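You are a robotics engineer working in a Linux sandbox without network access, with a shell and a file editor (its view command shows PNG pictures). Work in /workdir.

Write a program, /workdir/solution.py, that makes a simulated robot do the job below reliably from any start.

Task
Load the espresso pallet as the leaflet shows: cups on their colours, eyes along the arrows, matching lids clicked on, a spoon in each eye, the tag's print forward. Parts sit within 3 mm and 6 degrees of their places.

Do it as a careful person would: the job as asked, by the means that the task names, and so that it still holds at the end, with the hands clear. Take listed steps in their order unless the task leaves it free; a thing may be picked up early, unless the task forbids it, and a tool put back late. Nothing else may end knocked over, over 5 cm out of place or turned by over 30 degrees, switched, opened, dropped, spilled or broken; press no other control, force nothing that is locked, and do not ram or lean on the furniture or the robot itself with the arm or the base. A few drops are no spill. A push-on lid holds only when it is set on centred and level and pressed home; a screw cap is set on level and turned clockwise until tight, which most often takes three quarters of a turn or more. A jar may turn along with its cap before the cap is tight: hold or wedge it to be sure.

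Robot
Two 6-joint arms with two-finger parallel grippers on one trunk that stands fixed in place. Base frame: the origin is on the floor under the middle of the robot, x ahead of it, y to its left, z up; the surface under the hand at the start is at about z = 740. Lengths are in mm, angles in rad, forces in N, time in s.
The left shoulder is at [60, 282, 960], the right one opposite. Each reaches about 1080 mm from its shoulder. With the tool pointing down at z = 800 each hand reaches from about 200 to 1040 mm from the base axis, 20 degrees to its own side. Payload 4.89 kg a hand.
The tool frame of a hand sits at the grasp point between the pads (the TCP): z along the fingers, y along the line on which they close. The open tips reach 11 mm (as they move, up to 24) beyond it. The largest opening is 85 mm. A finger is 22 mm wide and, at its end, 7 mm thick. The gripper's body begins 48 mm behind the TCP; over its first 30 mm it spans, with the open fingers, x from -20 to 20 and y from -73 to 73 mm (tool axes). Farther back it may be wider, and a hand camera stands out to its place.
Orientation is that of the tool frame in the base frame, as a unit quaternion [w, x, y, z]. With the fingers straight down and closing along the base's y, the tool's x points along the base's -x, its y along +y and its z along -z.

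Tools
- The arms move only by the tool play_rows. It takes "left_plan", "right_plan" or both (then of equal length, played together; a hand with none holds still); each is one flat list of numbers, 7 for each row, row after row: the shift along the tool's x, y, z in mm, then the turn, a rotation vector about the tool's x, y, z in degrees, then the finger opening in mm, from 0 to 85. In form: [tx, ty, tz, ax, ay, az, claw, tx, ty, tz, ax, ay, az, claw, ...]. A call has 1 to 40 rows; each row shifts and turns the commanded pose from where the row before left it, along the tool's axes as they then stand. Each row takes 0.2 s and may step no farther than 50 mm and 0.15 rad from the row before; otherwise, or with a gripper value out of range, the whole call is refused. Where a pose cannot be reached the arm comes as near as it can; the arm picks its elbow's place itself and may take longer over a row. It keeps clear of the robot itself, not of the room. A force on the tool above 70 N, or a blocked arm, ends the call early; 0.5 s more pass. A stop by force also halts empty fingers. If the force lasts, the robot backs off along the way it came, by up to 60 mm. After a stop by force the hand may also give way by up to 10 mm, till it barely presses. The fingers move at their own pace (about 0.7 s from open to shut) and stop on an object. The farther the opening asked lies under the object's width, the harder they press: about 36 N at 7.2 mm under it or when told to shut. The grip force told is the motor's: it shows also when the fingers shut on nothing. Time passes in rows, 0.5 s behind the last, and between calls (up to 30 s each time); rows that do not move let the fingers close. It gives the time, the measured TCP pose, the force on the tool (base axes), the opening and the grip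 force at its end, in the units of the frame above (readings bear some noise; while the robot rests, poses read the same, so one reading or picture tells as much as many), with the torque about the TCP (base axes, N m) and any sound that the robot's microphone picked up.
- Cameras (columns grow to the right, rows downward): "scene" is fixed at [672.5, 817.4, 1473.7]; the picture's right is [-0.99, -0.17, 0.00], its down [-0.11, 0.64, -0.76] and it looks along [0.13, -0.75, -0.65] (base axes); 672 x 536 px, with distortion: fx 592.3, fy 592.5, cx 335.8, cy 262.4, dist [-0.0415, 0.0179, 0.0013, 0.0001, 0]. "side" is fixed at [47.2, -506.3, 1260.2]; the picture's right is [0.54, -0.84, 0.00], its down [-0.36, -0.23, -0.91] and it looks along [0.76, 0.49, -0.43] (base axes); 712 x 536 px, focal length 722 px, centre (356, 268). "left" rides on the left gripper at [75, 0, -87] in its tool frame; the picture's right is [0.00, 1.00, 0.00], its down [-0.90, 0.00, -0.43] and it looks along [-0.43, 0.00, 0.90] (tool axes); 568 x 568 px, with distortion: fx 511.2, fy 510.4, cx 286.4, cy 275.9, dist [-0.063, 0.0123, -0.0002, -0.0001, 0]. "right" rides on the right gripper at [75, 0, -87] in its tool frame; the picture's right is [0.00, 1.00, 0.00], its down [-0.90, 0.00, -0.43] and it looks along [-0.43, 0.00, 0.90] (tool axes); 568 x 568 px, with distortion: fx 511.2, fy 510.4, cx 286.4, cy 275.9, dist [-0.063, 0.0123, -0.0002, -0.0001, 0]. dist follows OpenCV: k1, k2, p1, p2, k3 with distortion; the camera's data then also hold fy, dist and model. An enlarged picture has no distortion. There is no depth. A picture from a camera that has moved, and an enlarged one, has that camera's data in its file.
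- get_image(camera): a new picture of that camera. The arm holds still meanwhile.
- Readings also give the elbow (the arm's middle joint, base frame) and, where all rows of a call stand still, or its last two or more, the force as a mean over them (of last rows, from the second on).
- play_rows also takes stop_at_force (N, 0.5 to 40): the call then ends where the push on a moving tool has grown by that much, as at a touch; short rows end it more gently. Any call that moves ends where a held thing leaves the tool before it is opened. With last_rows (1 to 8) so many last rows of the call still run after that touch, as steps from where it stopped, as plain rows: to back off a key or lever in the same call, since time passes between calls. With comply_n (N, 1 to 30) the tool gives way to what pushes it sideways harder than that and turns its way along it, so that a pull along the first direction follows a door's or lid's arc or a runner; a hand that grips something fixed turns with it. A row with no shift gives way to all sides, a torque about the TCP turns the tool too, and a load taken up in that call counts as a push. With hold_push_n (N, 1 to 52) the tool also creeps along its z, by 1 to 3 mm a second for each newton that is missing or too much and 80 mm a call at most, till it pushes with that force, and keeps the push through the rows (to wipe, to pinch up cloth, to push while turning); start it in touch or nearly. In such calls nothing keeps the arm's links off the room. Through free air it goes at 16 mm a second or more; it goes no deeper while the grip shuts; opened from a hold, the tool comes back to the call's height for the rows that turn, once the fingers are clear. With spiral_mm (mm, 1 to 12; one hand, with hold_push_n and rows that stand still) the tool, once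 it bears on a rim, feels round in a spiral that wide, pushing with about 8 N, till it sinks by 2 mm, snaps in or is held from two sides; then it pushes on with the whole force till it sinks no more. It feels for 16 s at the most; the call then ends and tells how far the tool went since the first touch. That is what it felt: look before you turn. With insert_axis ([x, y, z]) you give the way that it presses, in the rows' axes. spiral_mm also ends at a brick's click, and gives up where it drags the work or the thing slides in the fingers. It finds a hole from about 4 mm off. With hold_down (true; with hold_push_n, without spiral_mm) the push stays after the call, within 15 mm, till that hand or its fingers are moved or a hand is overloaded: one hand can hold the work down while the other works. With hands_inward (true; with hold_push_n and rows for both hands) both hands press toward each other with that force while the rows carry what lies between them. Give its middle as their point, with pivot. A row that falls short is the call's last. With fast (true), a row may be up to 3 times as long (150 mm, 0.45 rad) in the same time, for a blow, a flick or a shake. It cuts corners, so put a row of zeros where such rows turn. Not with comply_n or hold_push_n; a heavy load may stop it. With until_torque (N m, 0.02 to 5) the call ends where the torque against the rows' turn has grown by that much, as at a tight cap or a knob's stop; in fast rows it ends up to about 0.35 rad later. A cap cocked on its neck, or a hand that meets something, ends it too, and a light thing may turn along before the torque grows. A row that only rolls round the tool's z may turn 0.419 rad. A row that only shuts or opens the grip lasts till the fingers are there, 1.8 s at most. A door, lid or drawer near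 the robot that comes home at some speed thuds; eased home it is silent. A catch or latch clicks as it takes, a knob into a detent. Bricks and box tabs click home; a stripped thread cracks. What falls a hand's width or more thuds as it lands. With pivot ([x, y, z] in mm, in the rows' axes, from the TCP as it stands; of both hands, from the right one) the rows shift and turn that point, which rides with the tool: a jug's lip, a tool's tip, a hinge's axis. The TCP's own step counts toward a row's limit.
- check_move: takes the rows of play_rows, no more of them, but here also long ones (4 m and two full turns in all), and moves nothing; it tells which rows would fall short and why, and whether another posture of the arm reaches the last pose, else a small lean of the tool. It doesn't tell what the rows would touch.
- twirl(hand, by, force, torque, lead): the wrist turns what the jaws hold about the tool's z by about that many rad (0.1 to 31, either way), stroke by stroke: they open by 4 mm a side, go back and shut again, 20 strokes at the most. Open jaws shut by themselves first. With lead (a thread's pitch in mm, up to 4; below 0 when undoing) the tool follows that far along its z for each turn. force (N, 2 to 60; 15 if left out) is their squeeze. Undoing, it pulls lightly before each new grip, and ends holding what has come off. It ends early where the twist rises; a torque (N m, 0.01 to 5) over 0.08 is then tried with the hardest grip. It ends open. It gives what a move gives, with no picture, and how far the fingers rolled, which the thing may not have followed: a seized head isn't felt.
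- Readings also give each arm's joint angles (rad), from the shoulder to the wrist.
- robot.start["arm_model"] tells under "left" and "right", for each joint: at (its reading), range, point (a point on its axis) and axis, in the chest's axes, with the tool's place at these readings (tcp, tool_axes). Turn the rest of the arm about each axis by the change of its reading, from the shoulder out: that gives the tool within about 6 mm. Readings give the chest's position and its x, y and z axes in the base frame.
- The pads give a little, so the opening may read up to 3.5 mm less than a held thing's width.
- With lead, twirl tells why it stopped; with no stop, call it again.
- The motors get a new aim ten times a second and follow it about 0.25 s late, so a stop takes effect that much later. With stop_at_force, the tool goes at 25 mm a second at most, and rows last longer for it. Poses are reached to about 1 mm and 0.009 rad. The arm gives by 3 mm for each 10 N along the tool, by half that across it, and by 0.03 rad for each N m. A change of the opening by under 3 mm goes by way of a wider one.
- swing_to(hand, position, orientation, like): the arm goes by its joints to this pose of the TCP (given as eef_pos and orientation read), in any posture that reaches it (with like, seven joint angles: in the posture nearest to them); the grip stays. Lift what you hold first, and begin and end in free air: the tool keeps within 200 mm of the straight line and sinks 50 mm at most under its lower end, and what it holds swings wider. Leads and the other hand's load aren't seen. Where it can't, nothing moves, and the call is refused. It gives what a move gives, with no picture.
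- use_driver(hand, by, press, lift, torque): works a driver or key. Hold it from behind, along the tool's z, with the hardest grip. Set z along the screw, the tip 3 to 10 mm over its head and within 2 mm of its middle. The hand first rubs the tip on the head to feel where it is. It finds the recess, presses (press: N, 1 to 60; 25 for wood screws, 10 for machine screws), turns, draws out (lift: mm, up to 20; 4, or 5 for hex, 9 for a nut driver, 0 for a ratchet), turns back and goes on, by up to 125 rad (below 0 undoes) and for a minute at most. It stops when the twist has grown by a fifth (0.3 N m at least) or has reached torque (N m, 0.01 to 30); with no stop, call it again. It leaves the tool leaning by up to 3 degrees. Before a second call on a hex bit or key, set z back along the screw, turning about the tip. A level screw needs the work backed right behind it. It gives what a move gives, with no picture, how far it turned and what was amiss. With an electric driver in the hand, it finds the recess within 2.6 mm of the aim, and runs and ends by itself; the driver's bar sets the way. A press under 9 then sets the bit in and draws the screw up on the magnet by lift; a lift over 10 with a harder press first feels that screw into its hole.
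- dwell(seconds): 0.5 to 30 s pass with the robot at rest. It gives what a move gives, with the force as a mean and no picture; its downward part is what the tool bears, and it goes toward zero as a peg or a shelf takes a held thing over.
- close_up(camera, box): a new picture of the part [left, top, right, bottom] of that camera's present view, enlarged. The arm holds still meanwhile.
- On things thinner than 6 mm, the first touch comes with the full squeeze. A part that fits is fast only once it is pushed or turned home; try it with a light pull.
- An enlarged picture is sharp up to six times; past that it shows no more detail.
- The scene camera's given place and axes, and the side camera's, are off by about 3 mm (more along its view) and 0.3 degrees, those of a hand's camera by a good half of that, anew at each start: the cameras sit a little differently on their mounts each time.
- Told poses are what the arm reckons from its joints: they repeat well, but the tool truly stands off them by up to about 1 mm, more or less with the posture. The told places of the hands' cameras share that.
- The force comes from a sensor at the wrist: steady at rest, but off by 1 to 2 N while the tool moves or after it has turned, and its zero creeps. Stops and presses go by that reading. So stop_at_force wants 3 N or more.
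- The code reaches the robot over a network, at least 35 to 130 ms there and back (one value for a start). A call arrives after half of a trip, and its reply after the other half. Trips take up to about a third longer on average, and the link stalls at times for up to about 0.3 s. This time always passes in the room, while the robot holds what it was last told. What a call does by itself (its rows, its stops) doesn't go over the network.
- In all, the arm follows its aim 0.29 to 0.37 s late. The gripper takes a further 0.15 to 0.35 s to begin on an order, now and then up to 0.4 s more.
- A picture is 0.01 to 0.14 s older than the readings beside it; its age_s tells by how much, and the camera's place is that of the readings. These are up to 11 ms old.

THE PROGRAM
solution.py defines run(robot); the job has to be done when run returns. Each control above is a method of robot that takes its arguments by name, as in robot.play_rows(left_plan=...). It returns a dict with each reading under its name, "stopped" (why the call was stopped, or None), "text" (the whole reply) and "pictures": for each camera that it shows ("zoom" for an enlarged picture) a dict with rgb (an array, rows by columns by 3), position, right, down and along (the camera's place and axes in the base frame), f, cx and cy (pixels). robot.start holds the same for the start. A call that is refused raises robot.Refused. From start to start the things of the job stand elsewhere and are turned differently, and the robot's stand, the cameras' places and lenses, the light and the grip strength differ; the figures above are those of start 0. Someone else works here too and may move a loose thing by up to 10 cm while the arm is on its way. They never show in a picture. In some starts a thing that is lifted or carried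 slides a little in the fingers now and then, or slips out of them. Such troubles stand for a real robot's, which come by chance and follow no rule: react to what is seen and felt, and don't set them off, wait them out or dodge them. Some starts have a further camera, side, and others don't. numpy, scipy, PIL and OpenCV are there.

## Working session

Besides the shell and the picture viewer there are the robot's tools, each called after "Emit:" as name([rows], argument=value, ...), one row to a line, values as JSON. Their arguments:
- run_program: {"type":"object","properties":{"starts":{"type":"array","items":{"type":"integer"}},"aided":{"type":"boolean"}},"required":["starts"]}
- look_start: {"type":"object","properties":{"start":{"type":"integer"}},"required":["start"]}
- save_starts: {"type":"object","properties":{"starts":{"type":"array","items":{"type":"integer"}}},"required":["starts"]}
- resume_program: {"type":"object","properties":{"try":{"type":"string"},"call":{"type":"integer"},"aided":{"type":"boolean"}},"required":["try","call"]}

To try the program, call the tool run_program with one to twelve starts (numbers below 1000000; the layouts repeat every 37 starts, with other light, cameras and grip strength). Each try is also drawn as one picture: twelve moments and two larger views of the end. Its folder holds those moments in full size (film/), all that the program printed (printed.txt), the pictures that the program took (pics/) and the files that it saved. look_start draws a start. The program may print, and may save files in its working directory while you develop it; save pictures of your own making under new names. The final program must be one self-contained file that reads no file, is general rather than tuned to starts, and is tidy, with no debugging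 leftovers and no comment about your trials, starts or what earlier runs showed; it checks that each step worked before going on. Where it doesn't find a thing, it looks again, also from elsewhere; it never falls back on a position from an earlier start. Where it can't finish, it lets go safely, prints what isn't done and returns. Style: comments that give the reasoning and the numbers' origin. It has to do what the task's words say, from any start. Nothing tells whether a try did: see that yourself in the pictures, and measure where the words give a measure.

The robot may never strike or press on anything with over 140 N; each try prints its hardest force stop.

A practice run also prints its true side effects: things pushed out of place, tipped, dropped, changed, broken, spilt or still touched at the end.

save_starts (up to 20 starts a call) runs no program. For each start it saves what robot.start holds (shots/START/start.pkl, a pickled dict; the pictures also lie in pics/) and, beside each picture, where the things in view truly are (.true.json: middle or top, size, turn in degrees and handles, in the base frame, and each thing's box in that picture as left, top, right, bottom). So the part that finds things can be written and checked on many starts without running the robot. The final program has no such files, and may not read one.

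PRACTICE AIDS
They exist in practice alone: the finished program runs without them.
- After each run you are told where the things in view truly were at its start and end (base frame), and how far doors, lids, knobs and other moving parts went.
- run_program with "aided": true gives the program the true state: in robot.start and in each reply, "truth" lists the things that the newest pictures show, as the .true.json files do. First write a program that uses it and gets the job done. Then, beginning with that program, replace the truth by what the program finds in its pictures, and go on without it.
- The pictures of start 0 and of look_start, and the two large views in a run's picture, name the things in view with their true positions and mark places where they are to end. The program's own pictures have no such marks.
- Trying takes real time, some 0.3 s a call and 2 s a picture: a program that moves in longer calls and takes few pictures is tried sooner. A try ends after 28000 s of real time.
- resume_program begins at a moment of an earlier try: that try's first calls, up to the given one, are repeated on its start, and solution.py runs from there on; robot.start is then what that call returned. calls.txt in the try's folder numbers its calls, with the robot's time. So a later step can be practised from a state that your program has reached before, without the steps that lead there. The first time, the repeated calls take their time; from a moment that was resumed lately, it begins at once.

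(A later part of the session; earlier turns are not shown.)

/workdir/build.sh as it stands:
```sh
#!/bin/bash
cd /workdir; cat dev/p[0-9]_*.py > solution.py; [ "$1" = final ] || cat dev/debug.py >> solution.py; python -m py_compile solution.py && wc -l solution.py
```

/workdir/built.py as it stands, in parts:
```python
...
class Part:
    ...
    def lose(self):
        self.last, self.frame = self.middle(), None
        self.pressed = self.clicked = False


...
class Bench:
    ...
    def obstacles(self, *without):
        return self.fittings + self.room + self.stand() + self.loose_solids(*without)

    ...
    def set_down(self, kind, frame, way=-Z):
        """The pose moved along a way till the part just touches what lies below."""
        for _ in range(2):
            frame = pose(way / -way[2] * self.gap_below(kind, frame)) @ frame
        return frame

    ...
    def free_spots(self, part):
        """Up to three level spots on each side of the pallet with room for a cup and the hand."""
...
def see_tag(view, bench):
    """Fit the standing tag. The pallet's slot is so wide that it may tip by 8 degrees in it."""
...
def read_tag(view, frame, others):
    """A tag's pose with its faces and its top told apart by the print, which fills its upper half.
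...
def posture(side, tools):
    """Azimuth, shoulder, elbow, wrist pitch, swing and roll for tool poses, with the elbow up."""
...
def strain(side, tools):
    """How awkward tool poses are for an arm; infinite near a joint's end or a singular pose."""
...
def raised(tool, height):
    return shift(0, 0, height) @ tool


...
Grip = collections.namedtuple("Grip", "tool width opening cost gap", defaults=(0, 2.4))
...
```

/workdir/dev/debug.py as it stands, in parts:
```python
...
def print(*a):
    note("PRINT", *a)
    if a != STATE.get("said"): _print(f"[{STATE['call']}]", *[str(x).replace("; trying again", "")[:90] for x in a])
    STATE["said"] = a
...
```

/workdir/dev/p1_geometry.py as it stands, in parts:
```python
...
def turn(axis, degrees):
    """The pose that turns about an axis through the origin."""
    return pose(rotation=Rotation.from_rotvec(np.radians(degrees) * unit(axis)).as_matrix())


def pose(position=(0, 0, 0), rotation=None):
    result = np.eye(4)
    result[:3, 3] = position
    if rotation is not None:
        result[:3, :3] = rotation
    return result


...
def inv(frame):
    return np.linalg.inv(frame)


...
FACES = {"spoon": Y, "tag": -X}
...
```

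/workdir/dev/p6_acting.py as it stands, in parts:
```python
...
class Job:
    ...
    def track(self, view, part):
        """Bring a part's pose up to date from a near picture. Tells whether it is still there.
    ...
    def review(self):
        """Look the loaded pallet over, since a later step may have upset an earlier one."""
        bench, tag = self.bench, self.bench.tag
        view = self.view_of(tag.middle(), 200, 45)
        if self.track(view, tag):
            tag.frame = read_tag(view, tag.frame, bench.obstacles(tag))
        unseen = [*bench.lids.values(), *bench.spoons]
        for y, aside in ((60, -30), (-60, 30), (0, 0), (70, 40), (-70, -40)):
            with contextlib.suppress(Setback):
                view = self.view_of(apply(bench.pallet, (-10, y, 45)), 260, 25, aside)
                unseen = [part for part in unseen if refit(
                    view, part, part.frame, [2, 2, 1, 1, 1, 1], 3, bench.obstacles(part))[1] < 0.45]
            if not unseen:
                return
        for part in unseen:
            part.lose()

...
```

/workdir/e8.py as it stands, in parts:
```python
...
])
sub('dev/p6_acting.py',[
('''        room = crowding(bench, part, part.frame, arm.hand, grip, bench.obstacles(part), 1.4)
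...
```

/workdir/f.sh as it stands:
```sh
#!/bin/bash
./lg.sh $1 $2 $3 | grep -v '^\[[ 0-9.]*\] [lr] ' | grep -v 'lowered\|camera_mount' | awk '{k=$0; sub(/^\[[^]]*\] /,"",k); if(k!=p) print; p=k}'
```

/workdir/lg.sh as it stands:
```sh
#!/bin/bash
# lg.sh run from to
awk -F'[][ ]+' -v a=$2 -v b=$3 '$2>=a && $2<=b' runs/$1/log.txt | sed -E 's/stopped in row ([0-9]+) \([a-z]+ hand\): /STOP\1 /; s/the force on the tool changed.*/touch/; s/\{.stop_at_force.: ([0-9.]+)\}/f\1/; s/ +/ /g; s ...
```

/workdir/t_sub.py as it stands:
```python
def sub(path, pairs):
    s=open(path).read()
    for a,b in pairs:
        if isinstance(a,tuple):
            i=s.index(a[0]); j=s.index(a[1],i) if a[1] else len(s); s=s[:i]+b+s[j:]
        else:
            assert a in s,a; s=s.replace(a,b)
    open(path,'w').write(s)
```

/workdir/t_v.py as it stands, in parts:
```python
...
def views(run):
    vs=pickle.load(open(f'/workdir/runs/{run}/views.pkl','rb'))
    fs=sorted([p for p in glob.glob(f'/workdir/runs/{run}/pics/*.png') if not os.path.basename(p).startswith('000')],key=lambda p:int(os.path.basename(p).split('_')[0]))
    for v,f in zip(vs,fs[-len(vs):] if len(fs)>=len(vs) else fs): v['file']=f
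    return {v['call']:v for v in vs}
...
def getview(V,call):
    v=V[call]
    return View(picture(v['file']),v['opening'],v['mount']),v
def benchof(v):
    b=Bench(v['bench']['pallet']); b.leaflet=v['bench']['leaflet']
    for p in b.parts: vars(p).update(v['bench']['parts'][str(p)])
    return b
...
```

```bash
cd /workdir && ./f.sh 034_start133 0 99 | cut -c1-130 | grep -v 'review\|goal' ; ./f.sh 036_start137 0 99 | cut -c1-130 | grep -v 'review\|goal'; ./lg.sh 036_start137 9 15; ./build.sh
```

```text
[0 0.0] mounts [array([0., 0., 0.]), array([0., 0., 0.])]
[1 880.4] searched; missing []
[3 883.7] track tag True [719.2 13.1 767.9] h1.9 T1.4 share 0.00 | err [-1.2 -2.1 -0.1] yaw -178.1 trueT 180 misfit [1.3 2.4]
[6 893.2] LOAD tag
[6 893.2] plan_floor_grip ('left', array([0., 0., 0.]), array([0., 1., 0.]), 50, 0, 180, 0) cpu 0.0
[8 897.7] track tag True [719.9 13.9 804.7] h0.8 T178.9 share 0.86 | err [-0.1 -0.8 0.7] yaw -179.2 trueT 180 misfit [0.9 178.9]
[14 906.7] hold tag moved [-0.9 -0. -0.5] [0.1 1.8 0.7] share 0.89 | err [0.6 -0.3 1.6] yaw -179.7 trueT 180
[14 906.7] plan_meeting None cpu 0.0
[19 916.1] HANDED None w 84.8
[21 918.8] spot_fallen tag 0.74 [792.7 251.7 770.4] h-162.6 T96.5 | err [-8.4 2.4 19.3] yaw 17.4 trueT 90 cpu 9.2
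[23 931.7] refind_fallen tag 0.86 [801.2 251.7 749. ] h-73.7 T89.2 | err [0.2 2.3 0.3] yaw 106.3 trueT 90 cpu 0.2
[23 931.7] track tag True [837.2 250.9 749.6] h-73.7 T90.8 share 0.99 | err [0.2 2.3 0.3] yaw 106.3 trueT 90 misfit 
[23 931.7] plan_floor_grip ('left', array([0., 0., 0.]), array([0., 1., 0.]), 50, 0, 180, 0) cpu 0.0
[25 936.4] refind_fallen tag 0.66 [836.1 249.2 750.6] h-150.2 T88.6 | err [-0.9 0.3 2. ] yaw 29.8 trueT 90 cpu 0.2
[25 936.4] track tag True [836.1 249.2 750.6] h-150.2 T88.6 share 0.36 | err [-0.9 0.3 2. ] yaw 29.8 trueT 90 misfit 
[31 945.3] hold tag moved [-0.7 0.1 0.1] [0.3 -0. 0.1] share 1.00 | err [0.4 0.3 1.8] yaw 12.4 trueT 90
[31 945.3] plan_meeting [697.2 35.9 894.3] h-119.8 T135.8 cpu 0.0
[35 955.4] see_offered share 0.92 moved [1.3 0. 0.8] h-0.1 T1.7 | err [-1.4 -1.2 0.1] yaw 1.0 trueT 45 cpu 0.0
[42 965.8] HANDED tag w 50.1
[45 975.5] hold tag moved [-0.3 0.1 1.3] [-0.2 0.7 0.4] share 1.00 | err [-0.8 -0.4 0.4] yaw -0.5 trueT 0
[47 976.7] hold tag moved [-0. 0. -0.] [-0.1 0. -0. ] share 1.00 | err [-0.7 -0.5 0.8] yaw 0.0 trueT 0
[56 987.0] track tag True [719.4 13.5 767.9] h-0.0 T0.6 share 1.00 | err [-0.8 -0.5 -0.1] yaw -0.0 trueT 0 misfit [0.6 0.6]
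[56 987.0] INSPECT tag [0.6 0.6] ok
[58 993.2] track tag True [718.8 12.9 767.8] h1.9 T1.6 share 1.00 | err [-0.7 -1.2 -0.2] yaw 1.9 trueT 0 misfit [1.3 2.5]
[0 0.0] mounts [array([0., 0., 0.]), array([0., 0., 0.])]
[1 790.1] searched; missing ['tag']
[1 790.1] LOAD tag
[3 793.3] spot_fallen tag 0.83 [770.2 123.1 786.8] h3.5 T90.9 | err [-3.7 -3.9 13.5] yaw -89.5 trueT 90 cpu 10.2
[5 806.0] refind_fallen tag 0.84 [772.8 128.8 774.6] h1.0 T89.1 | err [-1.9 1.8 1.9] yaw -92.0 trueT 90 cpu 0.2
[5 806.0] track tag True [773.4 92.8 775.2] h1.0 T90.9 share 1.00 | err [-1.9 1.8 1.9] yaw -92.0 trueT 90 misfit 
[5 806.0] plan_floor_grip ('left', array([0., -25., 18.]), array([0., 0., 1.]), 36, 4.5, 0, 0) cpu 0.1
[7 809.8] refind_fallen tag 0.77 [774.4 90.7 775.8] h3.3 T89.9 | err [-1.6 -0.4 2.8] yaw -89.7 trueT 90 cpu 0.2
[7 809.8] track tag True [774.4 90.7 775.8] h3.3 T89.9 share 0.58 | err [-1.6 -0.4 2.8] yaw -89.7 trueT 90 misfit 
[13 818.6] hold tag moved [0.5 -0.2 -0.5] [0.3 -0.4 -0. ] share 1.00 | err [-0.9 -0.4 2.8] yaw -98.8 trueT 90
[13 818.6] plan_meeting None cpu 0.0
[14 822.0] PRINT tag: the hand fell short of its pose; trying again
[16 823.3] hold tag moved [-0.7 -0. -1.1] [-0.1 3. -0.1] share 1.00 | err [1.4 0.1 4. ] yaw -90.5 trueT 90
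[16 823.3] plan_meeting None cpu 0.0
[17 825.6] PRINT tag: the hand fell short of its pose; trying again
[19 827.0] hold tag moved [0. -0. -0.] [-0. 0. -0.] share 1.00 | err [1. -0.5 4.8] yaw -90.5 trueT 90
[19 827.0] plan_meeting None cpu 0.0
[20 829.2] PRINT tag: the hand fell short of its pose; trying again
[22 830.6] hold tag moved [0. -0. -0.] [-0. 0. 0.] share 1.00 | err [0.7 -0.5 4.3] yaw -90.6 trueT 90
[22 830.6] plan_meeting None cpu 0.0
[23 832.9] PRINT tag: the hand fell short of its pose; trying again
[25 834.2] hold tag moved [0. 0. -0.] [0. 0. -0.] share 1.00 | err [1.3 -0.5 4.5] yaw -90.6 trueT 90
[25 834.2] plan_meeting None cpu 0.0
[26 836.5] PRINT tag: the hand fell short of its pose; trying again
[28 838.0] hold tag moved [0. -0. -0.] [-0. -0. -0.] share 1.00 | err [0.6 -0. 4. ] yaw -90.6 trueT 90
[28 838.0] plan_meeting None cpu 0.0
[29 840.2] PRINT tag: the hand fell short of its pose; trying again
[31 841.6] hold tag moved [0. 0. -0.] [0. 0. -0.] share 1.00 | err [1.1 -0.5 4.3] yaw -91.7 trueT 91
[31 841.6] plan_meeting None cpu 0.0
[32 843.9] PRINT tag: the hand fell short of its pose; trying again
[34 845.2] hold tag moved [-0. -0. -0.] [-0. 0. -0.] share 1.00 | err [1. -0.3 4.2] yaw -91.8 trueT 91
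[34 845.2] plan_meeting None cpu 0.0
[35 847.5] PRINT tag: the hand fell short of its pose; trying again
[37 848.9] hold tag moved [0. -0. -0.] [-0. 0. -0.] share 1.00 | err [0.6 0.3 4.7] yaw -91.5 trueT 91
[37 848.9] plan_meeting None cpu 0.0
[43 857.4] HANDED None w 70.3
[44 860.3] PRINT tag: the hand fell short of its pose; trying again
[46 861.4] spot_fallen tag 0.70 [854.7 140.6 748. ] h33.1 T87.9 | err [0.3 0.5 -0.4] yaw -59.9 trueT 90 cpu 11.9
[48 877.5] refind_fallen tag 0.86 [853.8 140.6 750.1] h-63.8 T90.8 | err [-0.1 0.6 0.9] yaw -156.8 trueT 90 cpu 0.2
[48 877.5] track tag True [853.8 140.6 750.1] h-63.8 T90.8 share 0.31 | err [-0.1 0.6 0.9] yaw -156.8 trueT 90 misfit 
[48 877.5] plan_floor_grip ('left', array([0., 0., 0.]), array([0., 1., 0.]), 50, 0, 180, 0) cpu 0.1
[50 884.8] refind_fallen tag 0.70 [854.8 141.2 750.4] h61.1 T88.6 | err [0.7 1.1 1.8] yaw -31.9 trueT 90 cpu 0.3
[50 884.8] track tag True [854.8 141.2 750.4] h61.1 T88.6 share 0.16 | err [0.7 1.1 1.8] yaw -31.9 trueT 90 misfit 
[56 894.9] hold tag moved [0.2 0.2 -0.2] [-0.7 0. 0.3] share 1.00 | err [-0. 0.4 1.6] yaw -26.6 trueT 90
[56 894.9] plan_meeting [748.4 37.7 893. ] h-119.5 T135.7 cpu 0.0
[60 906.5] see_offered share 0.90 moved [-1.5 0.8 -3.2] h0.3 T5.8 | err [2.4 2.1 -0.9] yaw -0.9 trueT 46 cpu 0.0
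[65 915.8] HANDED tag w 50.0
[68 926.1] hold tag moved [1. 0. -3.2] [-0. 5. -0.1] share 0.72 | err [0.2 0.2 -0. ] yaw 0.2 trueT 4
[70 927.4] hold tag moved [0.2 0. -0.4] [-0. -0.1 -0. ] share 1.00 | err [0.4 0.4 0.5] yaw -0.1 trueT 1
[79 938.5] track tag True [771.2 -34.6 768.1] h0.2 T0.9 share 1.00 | err [0.9 0.4 0.1] yaw 0.2 trueT 0 misfit [0.4 0.9]
[79 938.5] INSPECT tag [0.4 0.9] ok
[81 944.8] track tag True [771.2 -34.8 768.6] h2.6 T1.5 share 1.00 | err [0.7 0.1 0.6] yaw 2.6 trueT 0 misfit [0.7 2.9]
[9 814.4] l 11 c47.0 f3 -> [772.9 108.7 802.2] Tq [-9. 6. 1.] w 47.4 F [0.3 0.5 0. ] 
[9 814.4] lowered: off [-0.4 0.1 -0.2] lag before [0.2 0.5 -0.1]
[10 815.8] l 1 c39.0 -> [773. 108.7 802.3] Tq [-12. 3. 0.] w 38.9 F [0.1 0.7 0. ] 
[11 817.2] l 1 c0.0 -> [773. 108.7 802.4] Tq [-13. -2. 1.] w 35.9 F [-0.1 0.9 0. ] 
[12 818.6] l 3 c0.0 -> [773.1 108.9 856.5] Tq [-5. -6. -2.] w 35.9 F [-0.4 0.2 -0.2] 
[13 818.6] hold tag moved [0.5 -0.2 -0.5] [0.3 -0.4 -0. ] share 1.00 | err [-0.9 -0.4 2.8] yaw -98.8 trueT 90
[13 818.6] plan_meeting None cpu 0.0
[14 822.0] l 12 c0.0 -> [825.6 162.4 857.9] Tq [-10. -1. 4.] w 35.9 F [-0.7 0.3 -1.2] 
[14 822.0] PRINT tag: the hand fell short of its pose; trying again
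[15 823.3] l 3 c0.0 -> [808.4 164.9 894.8] Tq [-9. 12. 1.] w 35.9 F [-0.2 0.3 -2. ] 
2593 solution.py
```

Emit:
run_program(starts=[200,201,202,203,204,205,206,207,208,209,210,211], aided=false)

```text
start 200: the program ran to its end; ended at 460 s after 277 calls; force stops 0; side effects: none; picture: runs/038_start200/film.png
truly, at the start (base frame, mm): espresso cup middle [771.0, 130.0, 779.0], turned -180.0 degrees; tasting spoon middle [715.0, -165.0, 787.0], turned -90.0 degrees; espresso cup middle [993.0, 301.0, 771.0], turned -40.0 degrees; tasting spoon middle [715.0, -215.0, 787.0], turned -90.0 degrees; espresso cup middle [634.0, 57.0, 771.0], turned 85.0 degrees; tasting spoon middle [715.0, -265.0, 787.0], turned -90.0 degrees; espresso cup middle [773.0, 317.0, 771.0], turned -112.0 degrees; tasting spoon middle [715.0, -315.0, 787.0], turned -90.0 degrees; batch tag middle [700.0, 185.0, 766.0], turned -90.0 degrees; espresso lid middle [651.0, -343.0, 753.0], turned 9.0 degrees; espresso lid middle [648.0, -146.0, 753.0], turned 88.0 degrees; espresso lid middle [906.0, -255.0, 755.0], turned -101.0 degrees; espresso lid middle [790.0, -362.0, 755.0], turned -62.0 degrees; espresso pallet middle [815.0, -35.0, 765.0], turned -90.0 degrees; cup set board middle [800.0, -35.0, 768.0], turned -90.0 degrees
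truly, at the end (base frame, mm): espresso cup middle [871.0, 18.0, 799.0], turned 90.0 degrees; tasting spoon middle [871.0, 48.0, 809.0], turned 87.0 degrees; espresso cup middle [870.0, -90.0, 799.0], turned -90.0 degrees; tasting spoon middle [781.0, 46.0, 809.0], turned 90.0 degrees; espresso cup middle [781.0, 17.0, 799.0], turned 90.0 degrees; tasting spoon middle [870.0, -119.0, 809.0], turned -88.0 degrees; espresso cup middle [780.0, -90.0, 799.0], turned -90.0 degrees; tasting spoon middle [780.0, -119.0, 809.0], turned -90.0 degrees; batch tag middle [720.0, -35.0, 786.0], turned -90.0 degrees; espresso lid middle [871.0, 10.0, 829.0], turned -96.0 degrees; espresso lid middle [870.0, -81.0, 829.0], turned -5.0 degrees; espresso lid middle [781.0, 9.0, 829.0], turned -86.0 degrees; espresso lid middle [780.0, -81.0, 829.0], turned -47.0 degrees
calls 277 t 459.5 cpu 30

start 201: the program ran to its end; ended at 535 s after 275 calls; force stops 0; side effects: none; picture: runs/038_start201/film.png
truly, at the start (base frame, mm): espresso cup middle [771.0, 280.0, 779.0], turned -180.0 degrees; tasting spoon middle [715.0, -15.0, 787.0], turned -90.0 degrees; espresso cup middle [917.0, 423.0, 779.0], turned 146.0 degrees; tasting spoon middle [715.0, -65.0, 787.0], turned -90.0 degrees; espresso cup middle [698.0, 513.0, 764.0], turned 104.0 degrees; tasting spoon middle [715.0, -115.0, 787.0], turned -90.0 degrees; espresso cup middle [846.0, 292.0, 779.0], turned 90.0 degrees; tasting spoon middle [715.0, -165.0, 787.0], turned -90.0 degrees; batch tag middle [700.0, 335.0, 766.0], turned -90.0 degrees; espresso lid middle [893.0, -184.0, 755.0], turned -113.0 degrees; espresso lid middle [838.0, -302.0, 747.0], turned -4.0 degrees; espresso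 lid middle [702.0, -237.0, 752.0], turned -55.0 degrees; espresso lid middle [627.0, -135.0, 747.0], turned 25.0 degrees; espresso pallet middle [815.0, 115.0, 765.0], turned -90.0 degrees; cup set board middle [800.0, 115.0, 768.0], turned -90.0 degrees
truly, at the end (base frame, mm): espresso cup middle [871.0, 168.0, 799.0], turned 90.0 degrees; tasting spoon middle [871.0, 197.0, 809.0], turned 90.0 degrees; espresso cup middle [870.0, 61.0, 799.0], turned -90.0 degrees; tasting spoon middle [782.0, 199.0, 809.0], turned 89.0 degrees; espresso cup middle [781.0, 169.0, 799.0], turned 88.0 degrees; tasting spoon middle [871.0, 31.0, 809.0], turned -90.0 degrees; espresso cup middle [780.0, 60.0, 799.0], turned -90.0 degrees; tasting spoon middle [781.0, 31.0, 809.0], turned -91.0 degrees; batch tag middle [720.0, 114.0, 786.0], turned -90.0 degrees; espresso lid middle [871.0, 159.0, 829.0], turned -79.0 degrees; espresso lid middle [870.0, 69.0, 829.0], turned 25.0 degrees; espresso lid middle [780.0, 160.0, 829.0], turned 49.0 degrees; espresso lid middle [780.0, 69.0, 829.0], turned 41.0 degrees
[93] red cup: it lies otherwise than it seemed
calls 275 t 534.5 cpu 32

start 202: the program ran to its end; ended at 485 s after 271 calls; force stops 0; side effects: none; picture: runs/038_start202/film.png
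truly, at the start (base frame, mm): espresso cup middle [701.0, 471.0, 771.0], turned 166.0 degrees; tasting spoon middle [715.0, -65.0, 787.0], turned -90.0 degrees; espresso cup middle [830.0, 294.0, 779.0], turned -155.0 degrees; tasting spoon middle [715.0, -115.0, 787.0], turned -90.0 degrees; espresso cup middle [1059.0, 355.0, 771.0], turned 136.0 degrees; tasting spoon middle [715.0, -165.0, 787.0], turned -90.0 degrees; espresso cup middle [928.0, 267.0, 779.0], turned 5.0 degrees; tasting spoon middle [715.0, -215.0, 787.0], turned -90.0 degrees; batch tag middle [700.0, 285.0, 766.0], turned -90.0 degrees; espresso lid middle [834.0, -187.0, 755.0], turned -107.0 degrees; espresso lid middle [1069.0, -236.0, 747.0], turned 82.0 degrees; espresso lid middle [890.0, -100.0, 755.0], turned -90.0 degrees; espresso lid middle [644.0, 98.0, 752.0], turned 75.0 degrees; espresso pallet middle [815.0, 65.0, 765.0], turned -90.0 degrees; cup set board middle [800.0, 65.0, 768.0], turned -90.0 degrees
truly, at the end (base frame, mm): espresso cup middle [870.0, 118.0, 799.0], turned 91.0 degrees; tasting spoon middle [870.0, 148.0, 809.0], turned 91.0 degrees; espresso cup middle [872.0, 12.0, 799.0], turned -90.0 degrees; tasting spoon middle [781.0, 147.0, 809.0], turned 89.0 degrees; espresso cup middle [781.0, 118.0, 799.0], turned 90.0 degrees; tasting spoon middle [871.0, -17.0, 809.0], turned -90.0 degrees; espresso cup middle [780.0, 11.0, 799.0], turned -89.0 degrees; tasting spoon middle [781.0, -19.0, 809.0], turned -89.0 degrees; batch tag middle [720.0, 65.0, 786.0], turned -90.0 degrees; espresso lid middle [870.0, 110.0, 829.0], turned -105.0 degrees; espresso lid middle [872.0, 21.0, 829.0], turned 113.0 degrees; espresso lid middle [781.0, 110.0, 829.0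], turned -74.0 degrees; espresso lid middle [780.0, 19.0, 829.0], turned 60.0 degrees
calls 271 t 485.2 cpu 31

start 203: the program ran to its end; ended at 625 s after 339 calls; force stops 0; side effects: none; picture: runs/038_start203/film.png
truly, at the start (base frame, mm): espresso cup middle [626.0, 213.0, 771.0], turned 160.0 degrees; tasting spoon middle [715.0, -15.0, 787.0], turned -90.0 degrees; espresso cup middle [858.0, 412.0, 779.0], turned -170.0 degrees; tasting spoon middle [715.0, -65.0, 787.0], turned -90.0 degrees; espresso cup middle [741.0, 428.0, 779.0], turned 12.0 degrees; tasting spoon middle [715.0, -115.0, 787.0], turned -90.0 degrees; espresso cup middle [638.0, 403.0, 771.0], turned 75.0 degrees; tasting spoon middle [715.0, -165.0, 787.0], turned -90.0 degrees; batch tag middle [700.0, 335.0, 766.0], turned -90.0 degrees; espresso lid middle [920.0, -172.0, 755.0], turned -100.0 degrees; espresso lid middle [625.0, -160.0, 747.0], turned 94.0 degrees; espresso lid middle [845.0, -56.0, 755.0], turned 88.0 degrees; espresso lid middle [879.0, -264.0, 747.0], turned 157.0 degrees; espresso pallet middle [815.0, 115.0, 765.0], turned -90.0 degrees; cup set board middle [800.0, 115.0, 768.0], turned -90.0 degrees
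truly, at the end (base frame, mm): espresso cup middle [871.0, 167.0, 799.0], turned 90.0 degrees; tasting spoon middle [871.0, 196.0, 809.0], turned 90.0 degrees; espresso cup middle [872.0, 60.0, 799.0], turned -90.0 degrees; tasting spoon middle [781.0, 197.0, 809.0], turned 90.0 degrees; espresso cup middle [781.0, 169.0, 799.0], turned 92.0 degrees; tasting spoon middle [873.0, 31.0, 809.0], turned -90.0 degrees; espresso cup middle [780.0, 60.0, 799.0], turned -90.0 degrees; tasting spoon middle [780.0, 31.0, 809.0], turned -90.0 degrees; batch tag middle [721.0, 114.0, 786.0], turned -90.0 degrees; espresso lid middle [871.0, 158.0, 829.0], turned -71.0 degrees; espresso lid middle [872.0, 69.0, 829.0], turned 109.0 degrees; espresso lid middle [782.0, 160.0, 829.0], turned 120.0 degrees; espresso lid middle [780.0, 69.0, 829.0], turned 142.0 degrees
[337] Not done: the last look doesn't show everything in its place. Still to be loaded: tag.
calls 339 t 624.9 cpu 60

start 204: the program ran to its end; ended at 567 s after 307 calls; force stops 0; side effects: none; picture: runs/038_start204/film.png
truly, at the start (base frame, mm): espresso cup middle [624.0, 269.0, 771.0], turned -104.0 degrees; tasting spoon middle [715.0, -115.0, 787.0], turned -90.0 degrees; espresso cup middle [609.0, 146.0, 759.0], turned -110.0 degrees; tasting spoon middle [715.0, -165.0, 787.0], turned -90.0 degrees; espresso cup middle [824.0, 288.0, 779.0], turned -164.0 degrees; tasting spoon middle [715.0, -215.0, 787.0], turned -90.0 degrees; espresso cup middle [886.0, 180.0, 779.0], turned -180.0 degrees; tasting spoon middle [715.0, -265.0, 787.0], turned -90.0 degrees; batch tag middle [700.0, 235.0, 766.0], turned -90.0 degrees; espresso lid middle [892.0, -147.0, 755.0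], turned 142.0 degrees; espresso lid middle [651.0, -269.0, 753.0], turned -115.0 degrees; espresso lid middle [623.0, -135.0, 747.0], turned 123.0 degrees; espresso lid middle [651.0, 47.0, 753.0], turned -15.0 degrees; espresso pallet middle [815.0, 15.0, 765.0], turned -90.0 degrees; cup set board middle [800.0, 15.0, 768.0], turned -90.0 degrees
truly, at the end (base frame, mm): espresso cup middle [870.0, 69.0, 799.0], turned 90.0 degrees; tasting spoon middle [871.0, 98.0, 809.0], turned 90.0 degrees; espresso cup middle [871.0, -37.0, 799.0], turned -90.0 degrees; tasting spoon middle [780.0, 99.0, 809.0], turned 91.0 degrees; espresso cup middle [780.0, 69.0, 799.0], turned 90.0 degrees; tasting spoon middle [871.0, -67.0, 809.0], turned -90.0 degrees; espresso cup middle [781.0, -37.0, 799.0], turned -88.0 degrees; tasting spoon middle [781.0, -67.0, 809.0], turned -89.0 degrees; batch tag middle [720.0, 16.0, 786.0], turned -90.0 degrees; espresso lid middle [870.0, 61.0, 829.0], turned 131.0 degrees; espresso lid middle [871.0, -29.0, 829.0], turned 123.0 degrees; espresso lid middle [780.0, 60.0, 829.0], turned 138.0 degrees; espresso lid middle [781.0, -29.0, 829.0], turned 0.0 degrees
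[126] yellow cup: the fingers missed it
[258] yellow spoon: it slipped out as it was lifted
calls 307 t 566.9 cpu 45

start 205: the program ran to its end; ended at 550 s after 303 calls; force stops 0; side effects: none; picture: runs/038_start205/film.png
truly, at the start (base frame, mm): espresso cup middle [708.0, 84.0, 759.0], turned 85.0 degrees; tasting spoon middle [815.0, -215.0, 787.0], turned -90.0 degrees; espresso cup middle [856.0, 158.0, 779.0], turned -85.0 degrees; tasting spoon middle [815.0, -265.0, 787.0], turned -90.0 degrees; espresso cup middle [1006.0, 84.0, 779.0], turned 85.0 degrees; tasting spoon middle [815.0, -315.0, 787.0], turned -90.0 degrees; espresso cup middle [933.0, 294.0, 771.0], turned 29.0 degrees; tasting spoon middle [815.0, -365.0, 787.0], turned -90.0 degrees; batch tag middle [800.0, 135.0, 766.0], turned -90.0 degrees; espresso lid middle [999.0, -485.0, 747.0], turned -1.0 degrees; espresso lid middle [743.0, -246.0, 752.0], turned 40.0 degrees; espresso lid middle [795.0, -431.0, 753.0], turned -36.0 degrees; espresso lid middle [950.0, -256.0, 755.0], turned -96.0 degrees
truly, at the end (base frame, mm): espresso cup middle [971.0, -31.0, 799.0], turned 92.0 degrees; tasting spoon middle [970.0, -2.0, 809.0], turned 90.0 degrees; espresso cup middle [971.0, -139.0, 799.0], turned -91.0 degrees; tasting spoon middle [881.0, -2.0, 809.0], turned 90.0 degrees; espresso cup middle [881.0, -31.0, 799.0], turned 90.0 degrees; tasting spoon middle [970.0, -168.0, 809.0], turned -90.0 degrees; espresso cup middle [881.0, -139.0, 799.0], turned -90.0 degrees; tasting spoon middle [881.0, -168.0, 809.0], turned -92.0 degrees; batch tag middle [820.0, -85.0, 786.0], turned -90.0 degrees; espresso lid middle [971.0, -40.0, 829.0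], turned 61.0 degrees; espresso lid middle [972.0, -130.0, 829.0], turned -98.0 degrees; espresso lid middle [881.0, -39.0, 829.0], turned 54.0 degrees; espresso lid middle [882.0, -130.0, 829.0], turned -82.0 degrees
calls 303 t 550.3 cpu 33

start 206: the program ran to its end; ended at 515 s after 275 calls; force stops 0; side effects: none; picture: runs/038_start206/film.png
truly, at the start (base frame, mm): espresso cup middle [863.0, 311.0, 759.0], turned 172.0 degrees; tasting spoon middle [715.0, -215.0, 787.0], turned -90.0 degrees; espresso cup middle [891.0, 101.0, 779.0], turned 172.0 degrees; tasting spoon middle [715.0, -265.0, 787.0], turned -90.0 degrees; espresso cup middle [719.0, 232.0, 779.0], turned -88.0 degrees; tasting spoon middle [715.0, -315.0, 787.0], turned -90.0 degrees; espresso cup middle [1018.0, 202.0, 771.0], turned 133.0 degrees; tasting spoon middle [715.0, -365.0, 787.0], turned -90.0 degrees; batch tag middle [700.0, 135.0, 766.0], turned -90.0 degrees; espresso lid middle [825.0, -275.0, 755.0], turned 120.0 degrees; espresso lid middle [873.0, -477.0, 747.0], turned -81.0 degrees; espresso lid middle [636.0, -9.0, 751.0], turned 8.0 degrees; espresso lid middle [919.0, -242.0, 755.0], turned 155.0 degrees; espresso pallet middle [815.0, -85.0, 765.0], turned -90.0 degrees
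truly, at the end (base frame, mm): espresso cup middle [872.0, -31.0, 799.0], turned 91.0 degrees; tasting spoon middle [871.0, -2.0, 809.0], turned 91.0 degrees; espresso cup middle [870.0, -137.0, 799.0], turned -90.0 degrees; tasting spoon middle [780.0, -1.0, 809.0], turned 89.0 degrees; espresso cup middle [780.0, -31.0, 799.0], turned 90.0 degrees; tasting spoon middle [870.0, -167.0, 809.0], turned -93.0 degrees; espresso cup middle [780.0, -138.0, 799.0], turned -89.0 degrees; tasting spoon middle [780.0, -168.0, 809.0], turned -91.0 degrees; batch tag middle [721.0, -85.0, 786.0], turned -90.0 degrees; espresso lid middle [872.0, -40.0, 829.0], turned 136.0 degrees; espresso lid middle [870.0, -129.0, 829.0], turned -52.0 degrees; espresso lid middle [780.0, -40.0, 829.0], turned 24.0 degrees; espresso lid middle [780.0, -129.0, 829.0], turned 170.0 degrees
calls 275 t 514.8 cpu 31

start 207: the program ran to its end; ended at 474 s after 277 calls; force stops 0; side effects: none; picture: runs/038_start207/film.png
truly, at the start (base frame, mm): espresso cup middle [769.0, 211.0, 779.0], turned 157.0 degrees; tasting spoon middle [715.0, -115.0, 787.0], turned -90.0 degrees; espresso cup middle [870.0, 277.0, 779.0], turned -69.0 degrees; tasting spoon middle [715.0, -165.0, 787.0], turned -90.0 degrees; espresso cup middle [775.0, 339.0, 779.0], turned 26.0 degrees; tasting spoon middle [715.0, -215.0, 787.0], turned -90.0 degrees; espresso cup middle [878.0, 185.0, 779.0], turned -94.0 degrees; tasting spoon middle [715.0, -265.0, 787.0], turned -90.0 degrees; batch tag middle [700.0, 235.0, 766.0], turned -90.0 degrees; espresso lid middle [936.0, -301.0, 753.0], turned -132.0 degrees; espresso lid middle [833.0, -284.0, 755.0], turned 150.0 degrees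; espresso lid middle [653.0, -25.0, 754.0], turned 27.0 degrees; espresso lid middle [694.0, -343.0, 752.0], turned 47.0 degrees; espresso pallet middle [815.0, 15.0, 765.0], turned -90.0 degrees
truly, at the end (base frame, mm): espresso cup middle [870.0, 68.0, 799.0], turned 88.0 degrees; tasting spoon middle [872.0, 97.0, 809.0], turned 88.0 degrees; espresso cup middle [872.0, -39.0, 799.0], turned -91.0 degrees; tasting spoon middle [782.0, 98.0, 809.0], turned 93.0 degrees; espresso cup middle [782.0, 68.0, 799.0], turned 91.0 degrees; tasting spoon middle [871.0, -68.0, 809.0], turned -92.0 degrees; espresso cup middle [780.0, -39.0, 799.0], turned -90.0 degrees; tasting spoon middle [780.0, -69.0, 809.0], turned -90.0 degrees; batch tag middle [721.0, 14.0, 786.0], turned -90.0 degrees; espresso lid middle [870.0, 60.0, 829.0], turned -50.0 degrees; espresso lid middle [872.0, -30.0, 829.0], turned 179.0 degrees; espresso lid middle [782.0, 60.0, 829.0], turned 13.0 degrees; espresso lid middle [780.0, -30.0, 829.0], turned 93.0 degrees
[35] orange cup: it lies otherwise than it seemed
calls 277 t 474.1 cpu 32

start 208: the program ran to its end; ended at 564 s after 292 calls; force stops 0; side effects: none; picture: runs/038_start208/film.png
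truly, at the start (base frame, mm): espresso cup middle [820.0, 304.0, 779.0], turned 31.0 degrees; tasting spoon middle [765.0, -65.0, 787.0], turned -90.0 degrees; espresso cup middle [929.0, 245.0, 779.0], turned -66.0 degrees; tasting spoon middle [765.0, -115.0, 787.0], turned -90.0 degrees; espresso cup middle [824.0, 461.0, 759.0], turned 1.0 degrees; tasting spoon middle [765.0, -165.0, 787.0], turned -90.0 degrees; espresso cup middle [650.0, 278.0, 771.0], turned -92.0 degrees; tasting spoon middle [765.0, -215.0, 787.0], turned -90.0 degrees; batch tag middle [750.0, 285.0, 766.0], turned -90.0 degrees; espresso lid middle [857.0, -238.0, 755.0], turned -133.0 degrees; espresso lid middle [701.0, -52.0, 753.0], turned -39.0 degrees; espresso lid middle [839.0, -98.0, 755.0], turned -60.0 degrees; espresso lid middle [711.0, -297.0, 751.0], turned -75.0 degrees
truly, at the end (base frame, mm): espresso cup middle [920.0, 119.0, 799.0], turned 89.0 degrees; tasting spoon middle [921.0, 148.0, 809.0], turned 90.0 degrees; espresso cup middle [922.0, 11.0, 799.0], turned -90.0 degrees; tasting spoon middle [830.0, 149.0, 809.0], turned 88.0 degrees; espresso cup middle [831.0, 119.0, 799.0], turned 90.0 degrees; tasting spoon middle [921.0, -19.0, 809.0], turned -90.0 degrees; espresso cup middle [832.0, 12.0, 799.0], turned -90.0 degrees; tasting spoon middle [832.0, -18.0, 809.0], turned -92.0 degrees; batch tag middle [770.0, 65.0, 786.0], turned -90.0 degrees; espresso lid middle [920.0, 110.0, 829.0], turned -119.0 degrees; espresso lid middle [922.0, 19.0, 829.0], turned 82.0 degrees; espresso lid middle [831.0, 111.0, 829.0], turned -150.0 degrees; espresso lid middle [832.0, 20.0, 829.0], turned 14.0 degrees
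[97] red cup: it lies otherwise than it seemed
calls 292 t 564.0 cpu 33

start 209: the program ran to its end; ended at 504 s after 271 calls; force stops 0; side effects: none; picture: runs/038_start209/film.png
truly, at the start (base frame, mm): espresso cup middle [810.0, 348.0, 779.0], turned 96.0 degrees; tasting spoon middle [765.0, -65.0, 787.0], turned -90.0 degrees; espresso cup middle [925.0, 382.0, 779.0], turned 135.0 degrees; tasting spoon middle [765.0, -115.0, 787.0], turned -90.0 degrees; espresso cup middle [661.0, 255.0, 771.0], turned 125.0 degrees; tasting spoon middle [765.0, -165.0, 787.0], turned -90.0 degrees; espresso cup middle [971.0, 253.0, 779.0], turned -88.0 degrees; tasting spoon middle [765.0, -215.0, 787.0], turned -90.0 degrees; batch tag middle [750.0, 285.0, 766.0], turned -90.0 degrees; espresso lid middle [857.0, -230.0, 755.0], turned -74.0 degrees; espresso lid middle [697.0, -31.0, 753.0], turned 92.0 degrees; espresso lid middle [852.0, -119.0, 755.0], turned 30.0 degrees; espresso lid middle [822.0, -341.0, 747.0], turned 107.0 degrees; espresso pallet middle [865.0, 65.0, 765.0], turned -90.0 degrees; cup set board middle [850.0, 65.0, 768.0], turned -90.0 degrees
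truly, at the end (base frame, mm): espresso cup middle [922.0, 118.0, 799.0], turned 90.0 degrees; tasting spoon middle [921.0, 148.0, 809.0], turned 89.0 degrees; espresso cup middle [922.0, 12.0, 799.0], turned -90.0 degrees; tasting spoon middle [831.0, 148.0, 809.0], turned 90.0 degrees; espresso cup middle [831.0, 119.0, 799.0], turned 91.0 degrees; tasting spoon middle [922.0, -18.0, 809.0], turned -90.0 degrees; espresso cup middle [831.0, 11.0, 799.0], turned -90.0 degrees; tasting spoon middle [831.0, -18.0, 809.0], turned -95.0 degrees; batch tag middle [770.0, 65.0, 786.0], turned -90.0 degrees; espresso lid middle [922.0, 109.0, 829.0], turned -59.0 degrees; espresso lid middle [922.0, 21.0, 829.0], turned -147.0 degrees; espresso lid middle [832.0, 110.0, 829.0], turned -28.0 degrees; espresso lid middle [831.0, 20.0, 829.0], turned 137.0 degrees
calls 271 t 504.0 cpu 29

start 210: the program ran to its end; ended at 558 s after 289 calls; force stops 0; side effects: none; picture: runs/038_start210/film.png
truly, at the start (base frame, mm): espresso cup middle [641.0, 320.0, 771.0], turned 8.0 degrees; tasting spoon middle [715.0, -65.0, 787.0], turned -90.0 degrees; espresso cup middle [920.0, 364.0, 779.0], turned -174.0 degrees; tasting spoon middle [715.0, -115.0, 787.0], turned -90.0 degrees; espresso cup middle [628.0, 224.0, 771.0], turned 58.0 degrees; tasting spoon middle [715.0, -165.0, 787.0], turned -90.0 degrees; espresso cup middle [601.0, 109.0, 771.0], turned -130.0 degrees; tasting spoon middle [715.0, -215.0, 787.0], turned -90.0 degrees; batch tag middle [700.0, 285.0, 766.0], turned -90.0 degrees; espresso lid middle [882.0, -286.0, 752.0], turned 13.0 degrees; espresso lid middle [1020.0, -216.0, 747.0], turned 180.0 degrees; espresso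 lid middle [880.0, -138.0, 755.0], turned 150.0 degrees; espresso lid middle [781.0, -235.0, 755.0], turned 29.0 degrees; espresso pallet middle [815.0, 65.0, 765.0], turned -90.0 degrees; cup set board middle [800.0, 65.0, 768.0], turned -90.0 degrees
truly, at the end (base frame, mm): espresso cup middle [872.0, 119.0, 799.0], turned 90.0 degrees; tasting spoon middle [872.0, 149.0, 809.0], turned 88.0 degrees; espresso cup middle [871.0, 12.0, 799.0], turned -91.0 degrees; tasting spoon middle [781.0, 147.0, 809.0], turned 89.0 degrees; espresso cup middle [781.0, 118.0, 799.0], turned 89.0 degrees; tasting spoon middle [870.0, -18.0, 809.0], turned -89.0 degrees; espresso cup middle [780.0, 11.0, 799.0], turned -89.0 degrees; tasting spoon middle [781.0, -18.0, 809.0], turned -90.0 degrees; batch tag middle [720.0, 65.0, 786.0], turned -90.0 degrees; espresso lid middle [872.0, 111.0, 829.0], turned 119.0 degrees; espresso lid middle [871.0, 20.0, 829.0], turned -150.0 degrees; espresso lid middle [781.0, 109.0, 829.0], turned 178.0 degrees; espresso lid middle [780.0, 20.0, 829.0], turned 46.0 degrees
calls 289 t 557.6 cpu 56

start 211: the program ran to its end; ended at 494 s after 272 calls; force stops 0; side effects: none; picture: runs/038_start211/film.png
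truly, at the start (base frame, mm): espresso cup middle [675.0, 78.0, 771.0], turned -127.0 degrees; tasting spoon middle [765.0, -165.0, 787.0], turned -90.0 degrees; espresso cup middle [979.0, 268.0, 779.0], turned 123.0 degrees; tasting spoon middle [765.0, -215.0, 787.0], turned -90.0 degrees; espresso cup middle [791.0, 291.0, 779.0], turned -77.0 degrees; tasting spoon middle [765.0, -265.0, 787.0], turned -90.0 degrees; espresso cup middle [910.0, 133.0, 779.0], turned -15.0 degrees; tasting spoon middle [765.0, -315.0, 787.0], turned -90.0 degrees; batch tag middle [750.0, 185.0, 766.0], turned -90.0 degrees; espresso lid middle [926.0, -348.0, 755.0], turned -49.0 degrees; espresso lid middle [747.0, -381.0, 753.0], turned -121.0 degrees; espresso lid middle [928.0, -223.0, 755.0], turned -173.0 degrees; espresso lid middle [679.0, -190.0, 747.0], turned 28.0 degrees; espresso pallet middle [865.0, -35.0, 765.0], turned -90.0 degrees; cup set board middle [850.0, -35.0, 768.0], turned -90.0 degrees
truly, at the end (base frame, mm): espresso cup middle [921.0, 17.0, 799.0], turned 91.0 degrees; tasting spoon middle [921.0, 47.0, 809.0], turned 90.0 degrees; espresso cup middle [921.0, -87.0, 799.0], turned -90.0 degrees; tasting spoon middle [831.0, 50.0, 809.0], turned 88.0 degrees; espresso cup middle [831.0, 20.0, 799.0], turned 90.0 degrees; tasting spoon middle [920.0, -117.0, 809.0], turned -90.0 degrees; espresso cup middle [830.0, -88.0, 799.0], turned -90.0 degrees; tasting spoon middle [831.0, -118.0, 809.0], turned -92.0 degrees; batch tag middle [771.0, -34.0, 786.0], turned -90.0 degrees; espresso lid middle [921.0, 9.0, 829.0], turned -3.0 degrees; espresso lid middle [921.0, -79.0, 829.0], turned -15.0 degrees; espresso lid middle [831.0, 11.0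, 829.0], turned -142.0 degrees; espresso lid middle [830.0, -80.0, 829.0], turned 28.0 degrees
calls 272 t 493.5 cpu 31
```

```bash
cd /workdir && ls runs/038_start203 && cat runs/038_start203/printed.txt | head -20; ./f.sh 038_start203 255 340 | cut -c1-140 | grep -v 'review .* \(lid\|spoon\)\|goal\|see_eye'; for r in runs/038_*; do echo $r $(grep 'track tag' $r/log.txt | tail -1 | cut -c1-150); done
```

```text
calls.txt
film
film.png
log.txt
pics
printed.txt
solution.py
states.pkl
views.pkl
[337] Not done: the last look doesn't show everything in its place. Still to be loaded: tag.
calls 339 t 624.9 cpu 60
[263 509.6] track yellow spoon True [780.1 31.1 773.9] h-0.0 T0.7 share 0.95 misfit [0.2 0.7]
[263 509.6] INSPECT yellow spoon [0.2 0.7] ok
[263 509.6] LOAD tag
[263 509.6] PLAN tag left final [719.9 114.9 768. ] h-0.3 T0.0 lean 0/0 cost 0.0
[266 519.9] track tag True [700.4 334.9 748. ] h-0.2 T0.2 share 0.88 misfit 
[272 530.1] hold tag moved [-0.1 0.1 0.2] [-0.1 -0.2 0.1] share 1.00 
[274 531.3] hold tag moved [0.1 0.1 -0.1] [-0. 0. -0.] share 1.00 
[281 540.4] track tag True [720. 115. 768.] h-0.6 T2.0 share 1.00 misfit [0.8 2. ]
[281 540.4] INSPECT tag [0.8 2. ] ok
[283 543.6] track tag True [719.1 115.1 768. ] h-3.4 T4.0 share 1.00 misfit [0.5 5.1]
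[287 550.6] PLAN tag left final [719.9 114.9 768. ] h-0.3 T0.0 lean 6/10 cost 0.0
[289 553.4] track tag True [719.4 114.8 768.1] h-0.6 T0.8 share 0.99 misfit [0.2 0.8]
[295 562.1] hold tag moved [-0.8 0. -0.6] [-0. 0.2 0.1] share 0.83 
[297 563.4] hold tag moved [-0.1 0. 0.1] [0. 0.1 -0. ] share 0.86 
[306 574.0] track tag True [719.5 114.2 768. ] h-0.2 T0.1 share 0.86 misfit [0.7 0.1]
[306 574.0] INSPECT tag [0.7 0.1] ok
[308 577.6] track tag True [719. 114.3 768. ] h-3.5 T4.1 share 0.86 misfit [0.9 5.2]
[312 584.6] PLAN tag left final [719.9 114.9 768. ] h-0.3 T0.0 lean 6/10 cost 0.0
[314 587.3] track tag True [719.4 114.2 768.1] h-0.2 T0.0 share 0.95 misfit [0.8 0.1]
[320 596.0] hold tag moved [-0.6 -0. -0.5] [-0.1 0.4 0.4] share 0.83 
[322 597.2] hold tag moved [-0.4 0.2 0.5] [-0.3 0.3 -0.2] share 0.85 
[331 608.1] track tag True [719.9 114.5 768. ] h-0.3 T1.0 share 0.85 misfit [0.5 1. ]
[331 608.1] INSPECT tag [0.5 1. ] ok
[333 611.5] track tag True [719.2 114.8 768.1] h-3.2 T4.8 share 0.85 misfit [0.9 5.6]
[337 618.5] PRINT Not done: the last look doesn't show everything in its place. Still to be loaded: tag.
runs/038_start200 [273 450.8] track tag True [719.8 -34.2 768.4] h-2.6 T1.6 share 1.00 misfit [0.5 3.1]
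runs/038_start201 [269 520.6] track tag True [720.6 113.8 768.6] h-2.3 T2.1 share 0.99 misfit [0.6 3.1]
runs/038_start202 [265 471.3] track tag True [718. 66.9 767.7] h-0.9 T1.7 share 1.00 misfit [1.2 1.9]
runs/038_start203 [333 611.5] track tag True [719.2 114.8 768.1] h-3.2 T4.8 share 0.85 misfit [0.9 5.6]
runs/038_start204 [301 552.8] track tag True [720.3 16.3 768.5] h-2.3 T1.7 share 1.00 misfit [1.2 3. ]
runs/038_start205 [299 541.5] track tag True [820.3 -85.2 768.5] h1.6 T2.2 share 0.86 misfit [0.5 2.7]
runs/038_start206 [271 506.3] track tag True [721.5 -84. 768.9] h2.9 T3.5 share 1.00 misfit [2. 4.5]
runs/038_start207 [273 465.4] track tag True [720.4 14. 768.4] h-2.6 T0.6 share 1.00 misfit [0.5 2.6]
runs/038_start208 [286 549.3] track tag True [769.5 65.2 768.3] h-2.6 T0.4 share 1.00 misfit [0.5 2.6]
runs/038_start209 [265 489.6] track tag True [769.4 65.8 768. ] h-1.6 T2.2 share 1.00 misfit [0.2 2.7]
runs/038_start210 [283 543.5] track tag True [721. 63.7 768.5] h-2.9 T0.9 share 0.88 misfit [0.6 3.1]
runs/038_start211 [268 484.1] track tag True [770.4 -34.2 768.3] h-2.4 T0.6 share 0.94 misfit [1.5 2.3]
```

```bash
cd /workdir && export OMP_NUM_THREADS=1 OPENBLAS_NUM_THREADS=1 && python - <<'E'
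from t_sub import sub
sub('dev/p6_acting.py',[
('''        if self.track(view, tag):
            tag.frame = read_tag(view, tag.frame, bench.obstacles(tag))
''','''        # From the front its print is plain to see; its lean was better measured from above.
        if see_tag(view, bench)[1] > 0.42:
            tag.frame = read_tag(view, tag.frame, bench.obstacles(tag))
        else:
            tag.lose()
''')])
E
grep -n 'play' runs/036_start137/log.txt | sed -n 9,14p | cut -c1-250; sed -n 13,16p runs/036_start137/calls.txt | cut -c1-400
cat > t_sa.py <<'E'
from t_v import *
V=views('036_start137')
for c in (13,16,19):
    view,v=getview(V,c); b=benchof(v); g=Grip(*v['held'][1]); frame=view.tool@inv(g.tool)
    print(c,posture(1,view.tool), frame[:3,:3]@FACES['tag'])
    face=frame[:3,:3]@FACES['tag']
    if abs(face[2])<0.4: frame=turn(np.cross(face,Z),25)@frame
    for spot in b.free_spots(b.tag):
        e=b.set_down('tag',pose(spot-frame[:3,3])@frame); t=e@g.tool
        print('  ',t[:3,3],strain(1,t),posture(1,raised(t,44)))
E
python t_sa.py
```

```text
21:[ 12 818.6]    play l 3 claw 0.0  -> [773.1 108.9 856.5] Tq [-5. -6. -2.] w 35.9 F [-0.4  0.2 -0.2]  
24:[ 14 822.0]    play l 12 claw 0.0  -> [825.6 162.4 857.9] Tq [-10.  -1.   4.] w 35.9 F [-0.7  0.3 -1.2]  
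26:[ 15 823.3]    play l 3 claw 0.0  -> [808.4 164.9 894.8] Tq [-9. 12.  1.] w 35.9 F [-0.2  0.3 -2. ]  
29:[ 17 825.6]    play l 7 claw 0.0  -> [827.1 161.8 857.6] Tq [-15.   9.   6.] w 35.9 F [-0.3  0.8 -1.6]  
31:[ 18 827.0]    play l 3 claw 0.0  -> [808.9 164.7 894.7] Tq [-8.  9.  1.] w 35.9 F [-0.3  0.3 -1.7]  
34:[ 20 829.2]    play l 7 claw 0.0  -> [828.6 161.7 854.1] Tq [-9. 10.  0.] w 35.9 F [ 0.   0.2 -1. ]  
13 32.5 s play_rows
14 32.5 s get_image
15 39.1 s play_rows
16 44.1 s play_rows
13 [-0.24  0.81  1.17 -0.    1.58 -0.3 ] [-1.   -0.06 -0.  ]
   [845.2  158.84 795.7 ] inf [-0.14  1.4   0.    0.43  1.49 -0.17]
   [920.2  158.91 795.7 ] inf [-0.13  1.41  0.    0.43  1.5  -0.17]
   [875.14 218.87 795.7 ] inf [-0.07  1.4   0.    0.43  1.52 -0.11]
   [ 860.54 -191.15  795.7 ] inf [-0.47  1.43  0.    0.38  1.36 -0.48]
   [ 935.54 -191.07  795.7 ] inf [-0.44  1.44  0.    0.39  1.37 -0.45]
   [ 890.6  -251.12  795.7 ] inf [-0.5   1.44  0.    0.38  1.35 -0.52]
16 [-0.13  1.18  0.31  0.42  1.49 -0.17] [-0.91 -0.05  0.41]
   [845.23 159.16 795.17] inf [-0.13  1.4   0.    0.42  1.49 -0.18]
   [920.23 159.24 795.17] inf [-0.12  1.42  0.    0.42  1.5  -0.17]
   [875.17 219.19 795.17] inf [-0.07  1.4   0.    0.43  1.52 -0.11]
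   [ 860.57 -190.82  795.17] inf [-0.47  1.43  0.    0.38  1.36 -0.49]
   [ 935.57 -190.75  795.17] inf [-0.44  1.44  0.    0.38  1.37 -0.46]
   [ 890.63 -250.79  795.17] inf [-0.5   1.44  0.    0.37  1.35 -0.52]
19 [-0.13  1.18  0.31  0.42  1.49 -0.18] [-0.89 -0.05  0.45]
   [844.04 159.14 793.95] inf [-0.14  1.4   0.    0.42  1.49 -0.18]
   [919.04 159.21 793.95] inf [-0.12  1.42  0.    0.42  1.5  -0.17]
   [873.99 219.17 793.95] inf [-0.07  1.41  0.    0.42  1.52 -0.11]
   [ 859.39 -190.85  793.95] inf [-0.47  1.43  0.    0.37  1.36 -0.49]
   [ 934.39 -190.77  793.95] inf [-0.44  1.44  0.    0.38  1.37 -0.46]
   [ 889.45 -250.82  793.95] inf [-0.5   1.44  0.    0.37  1.35 -0.52]
```

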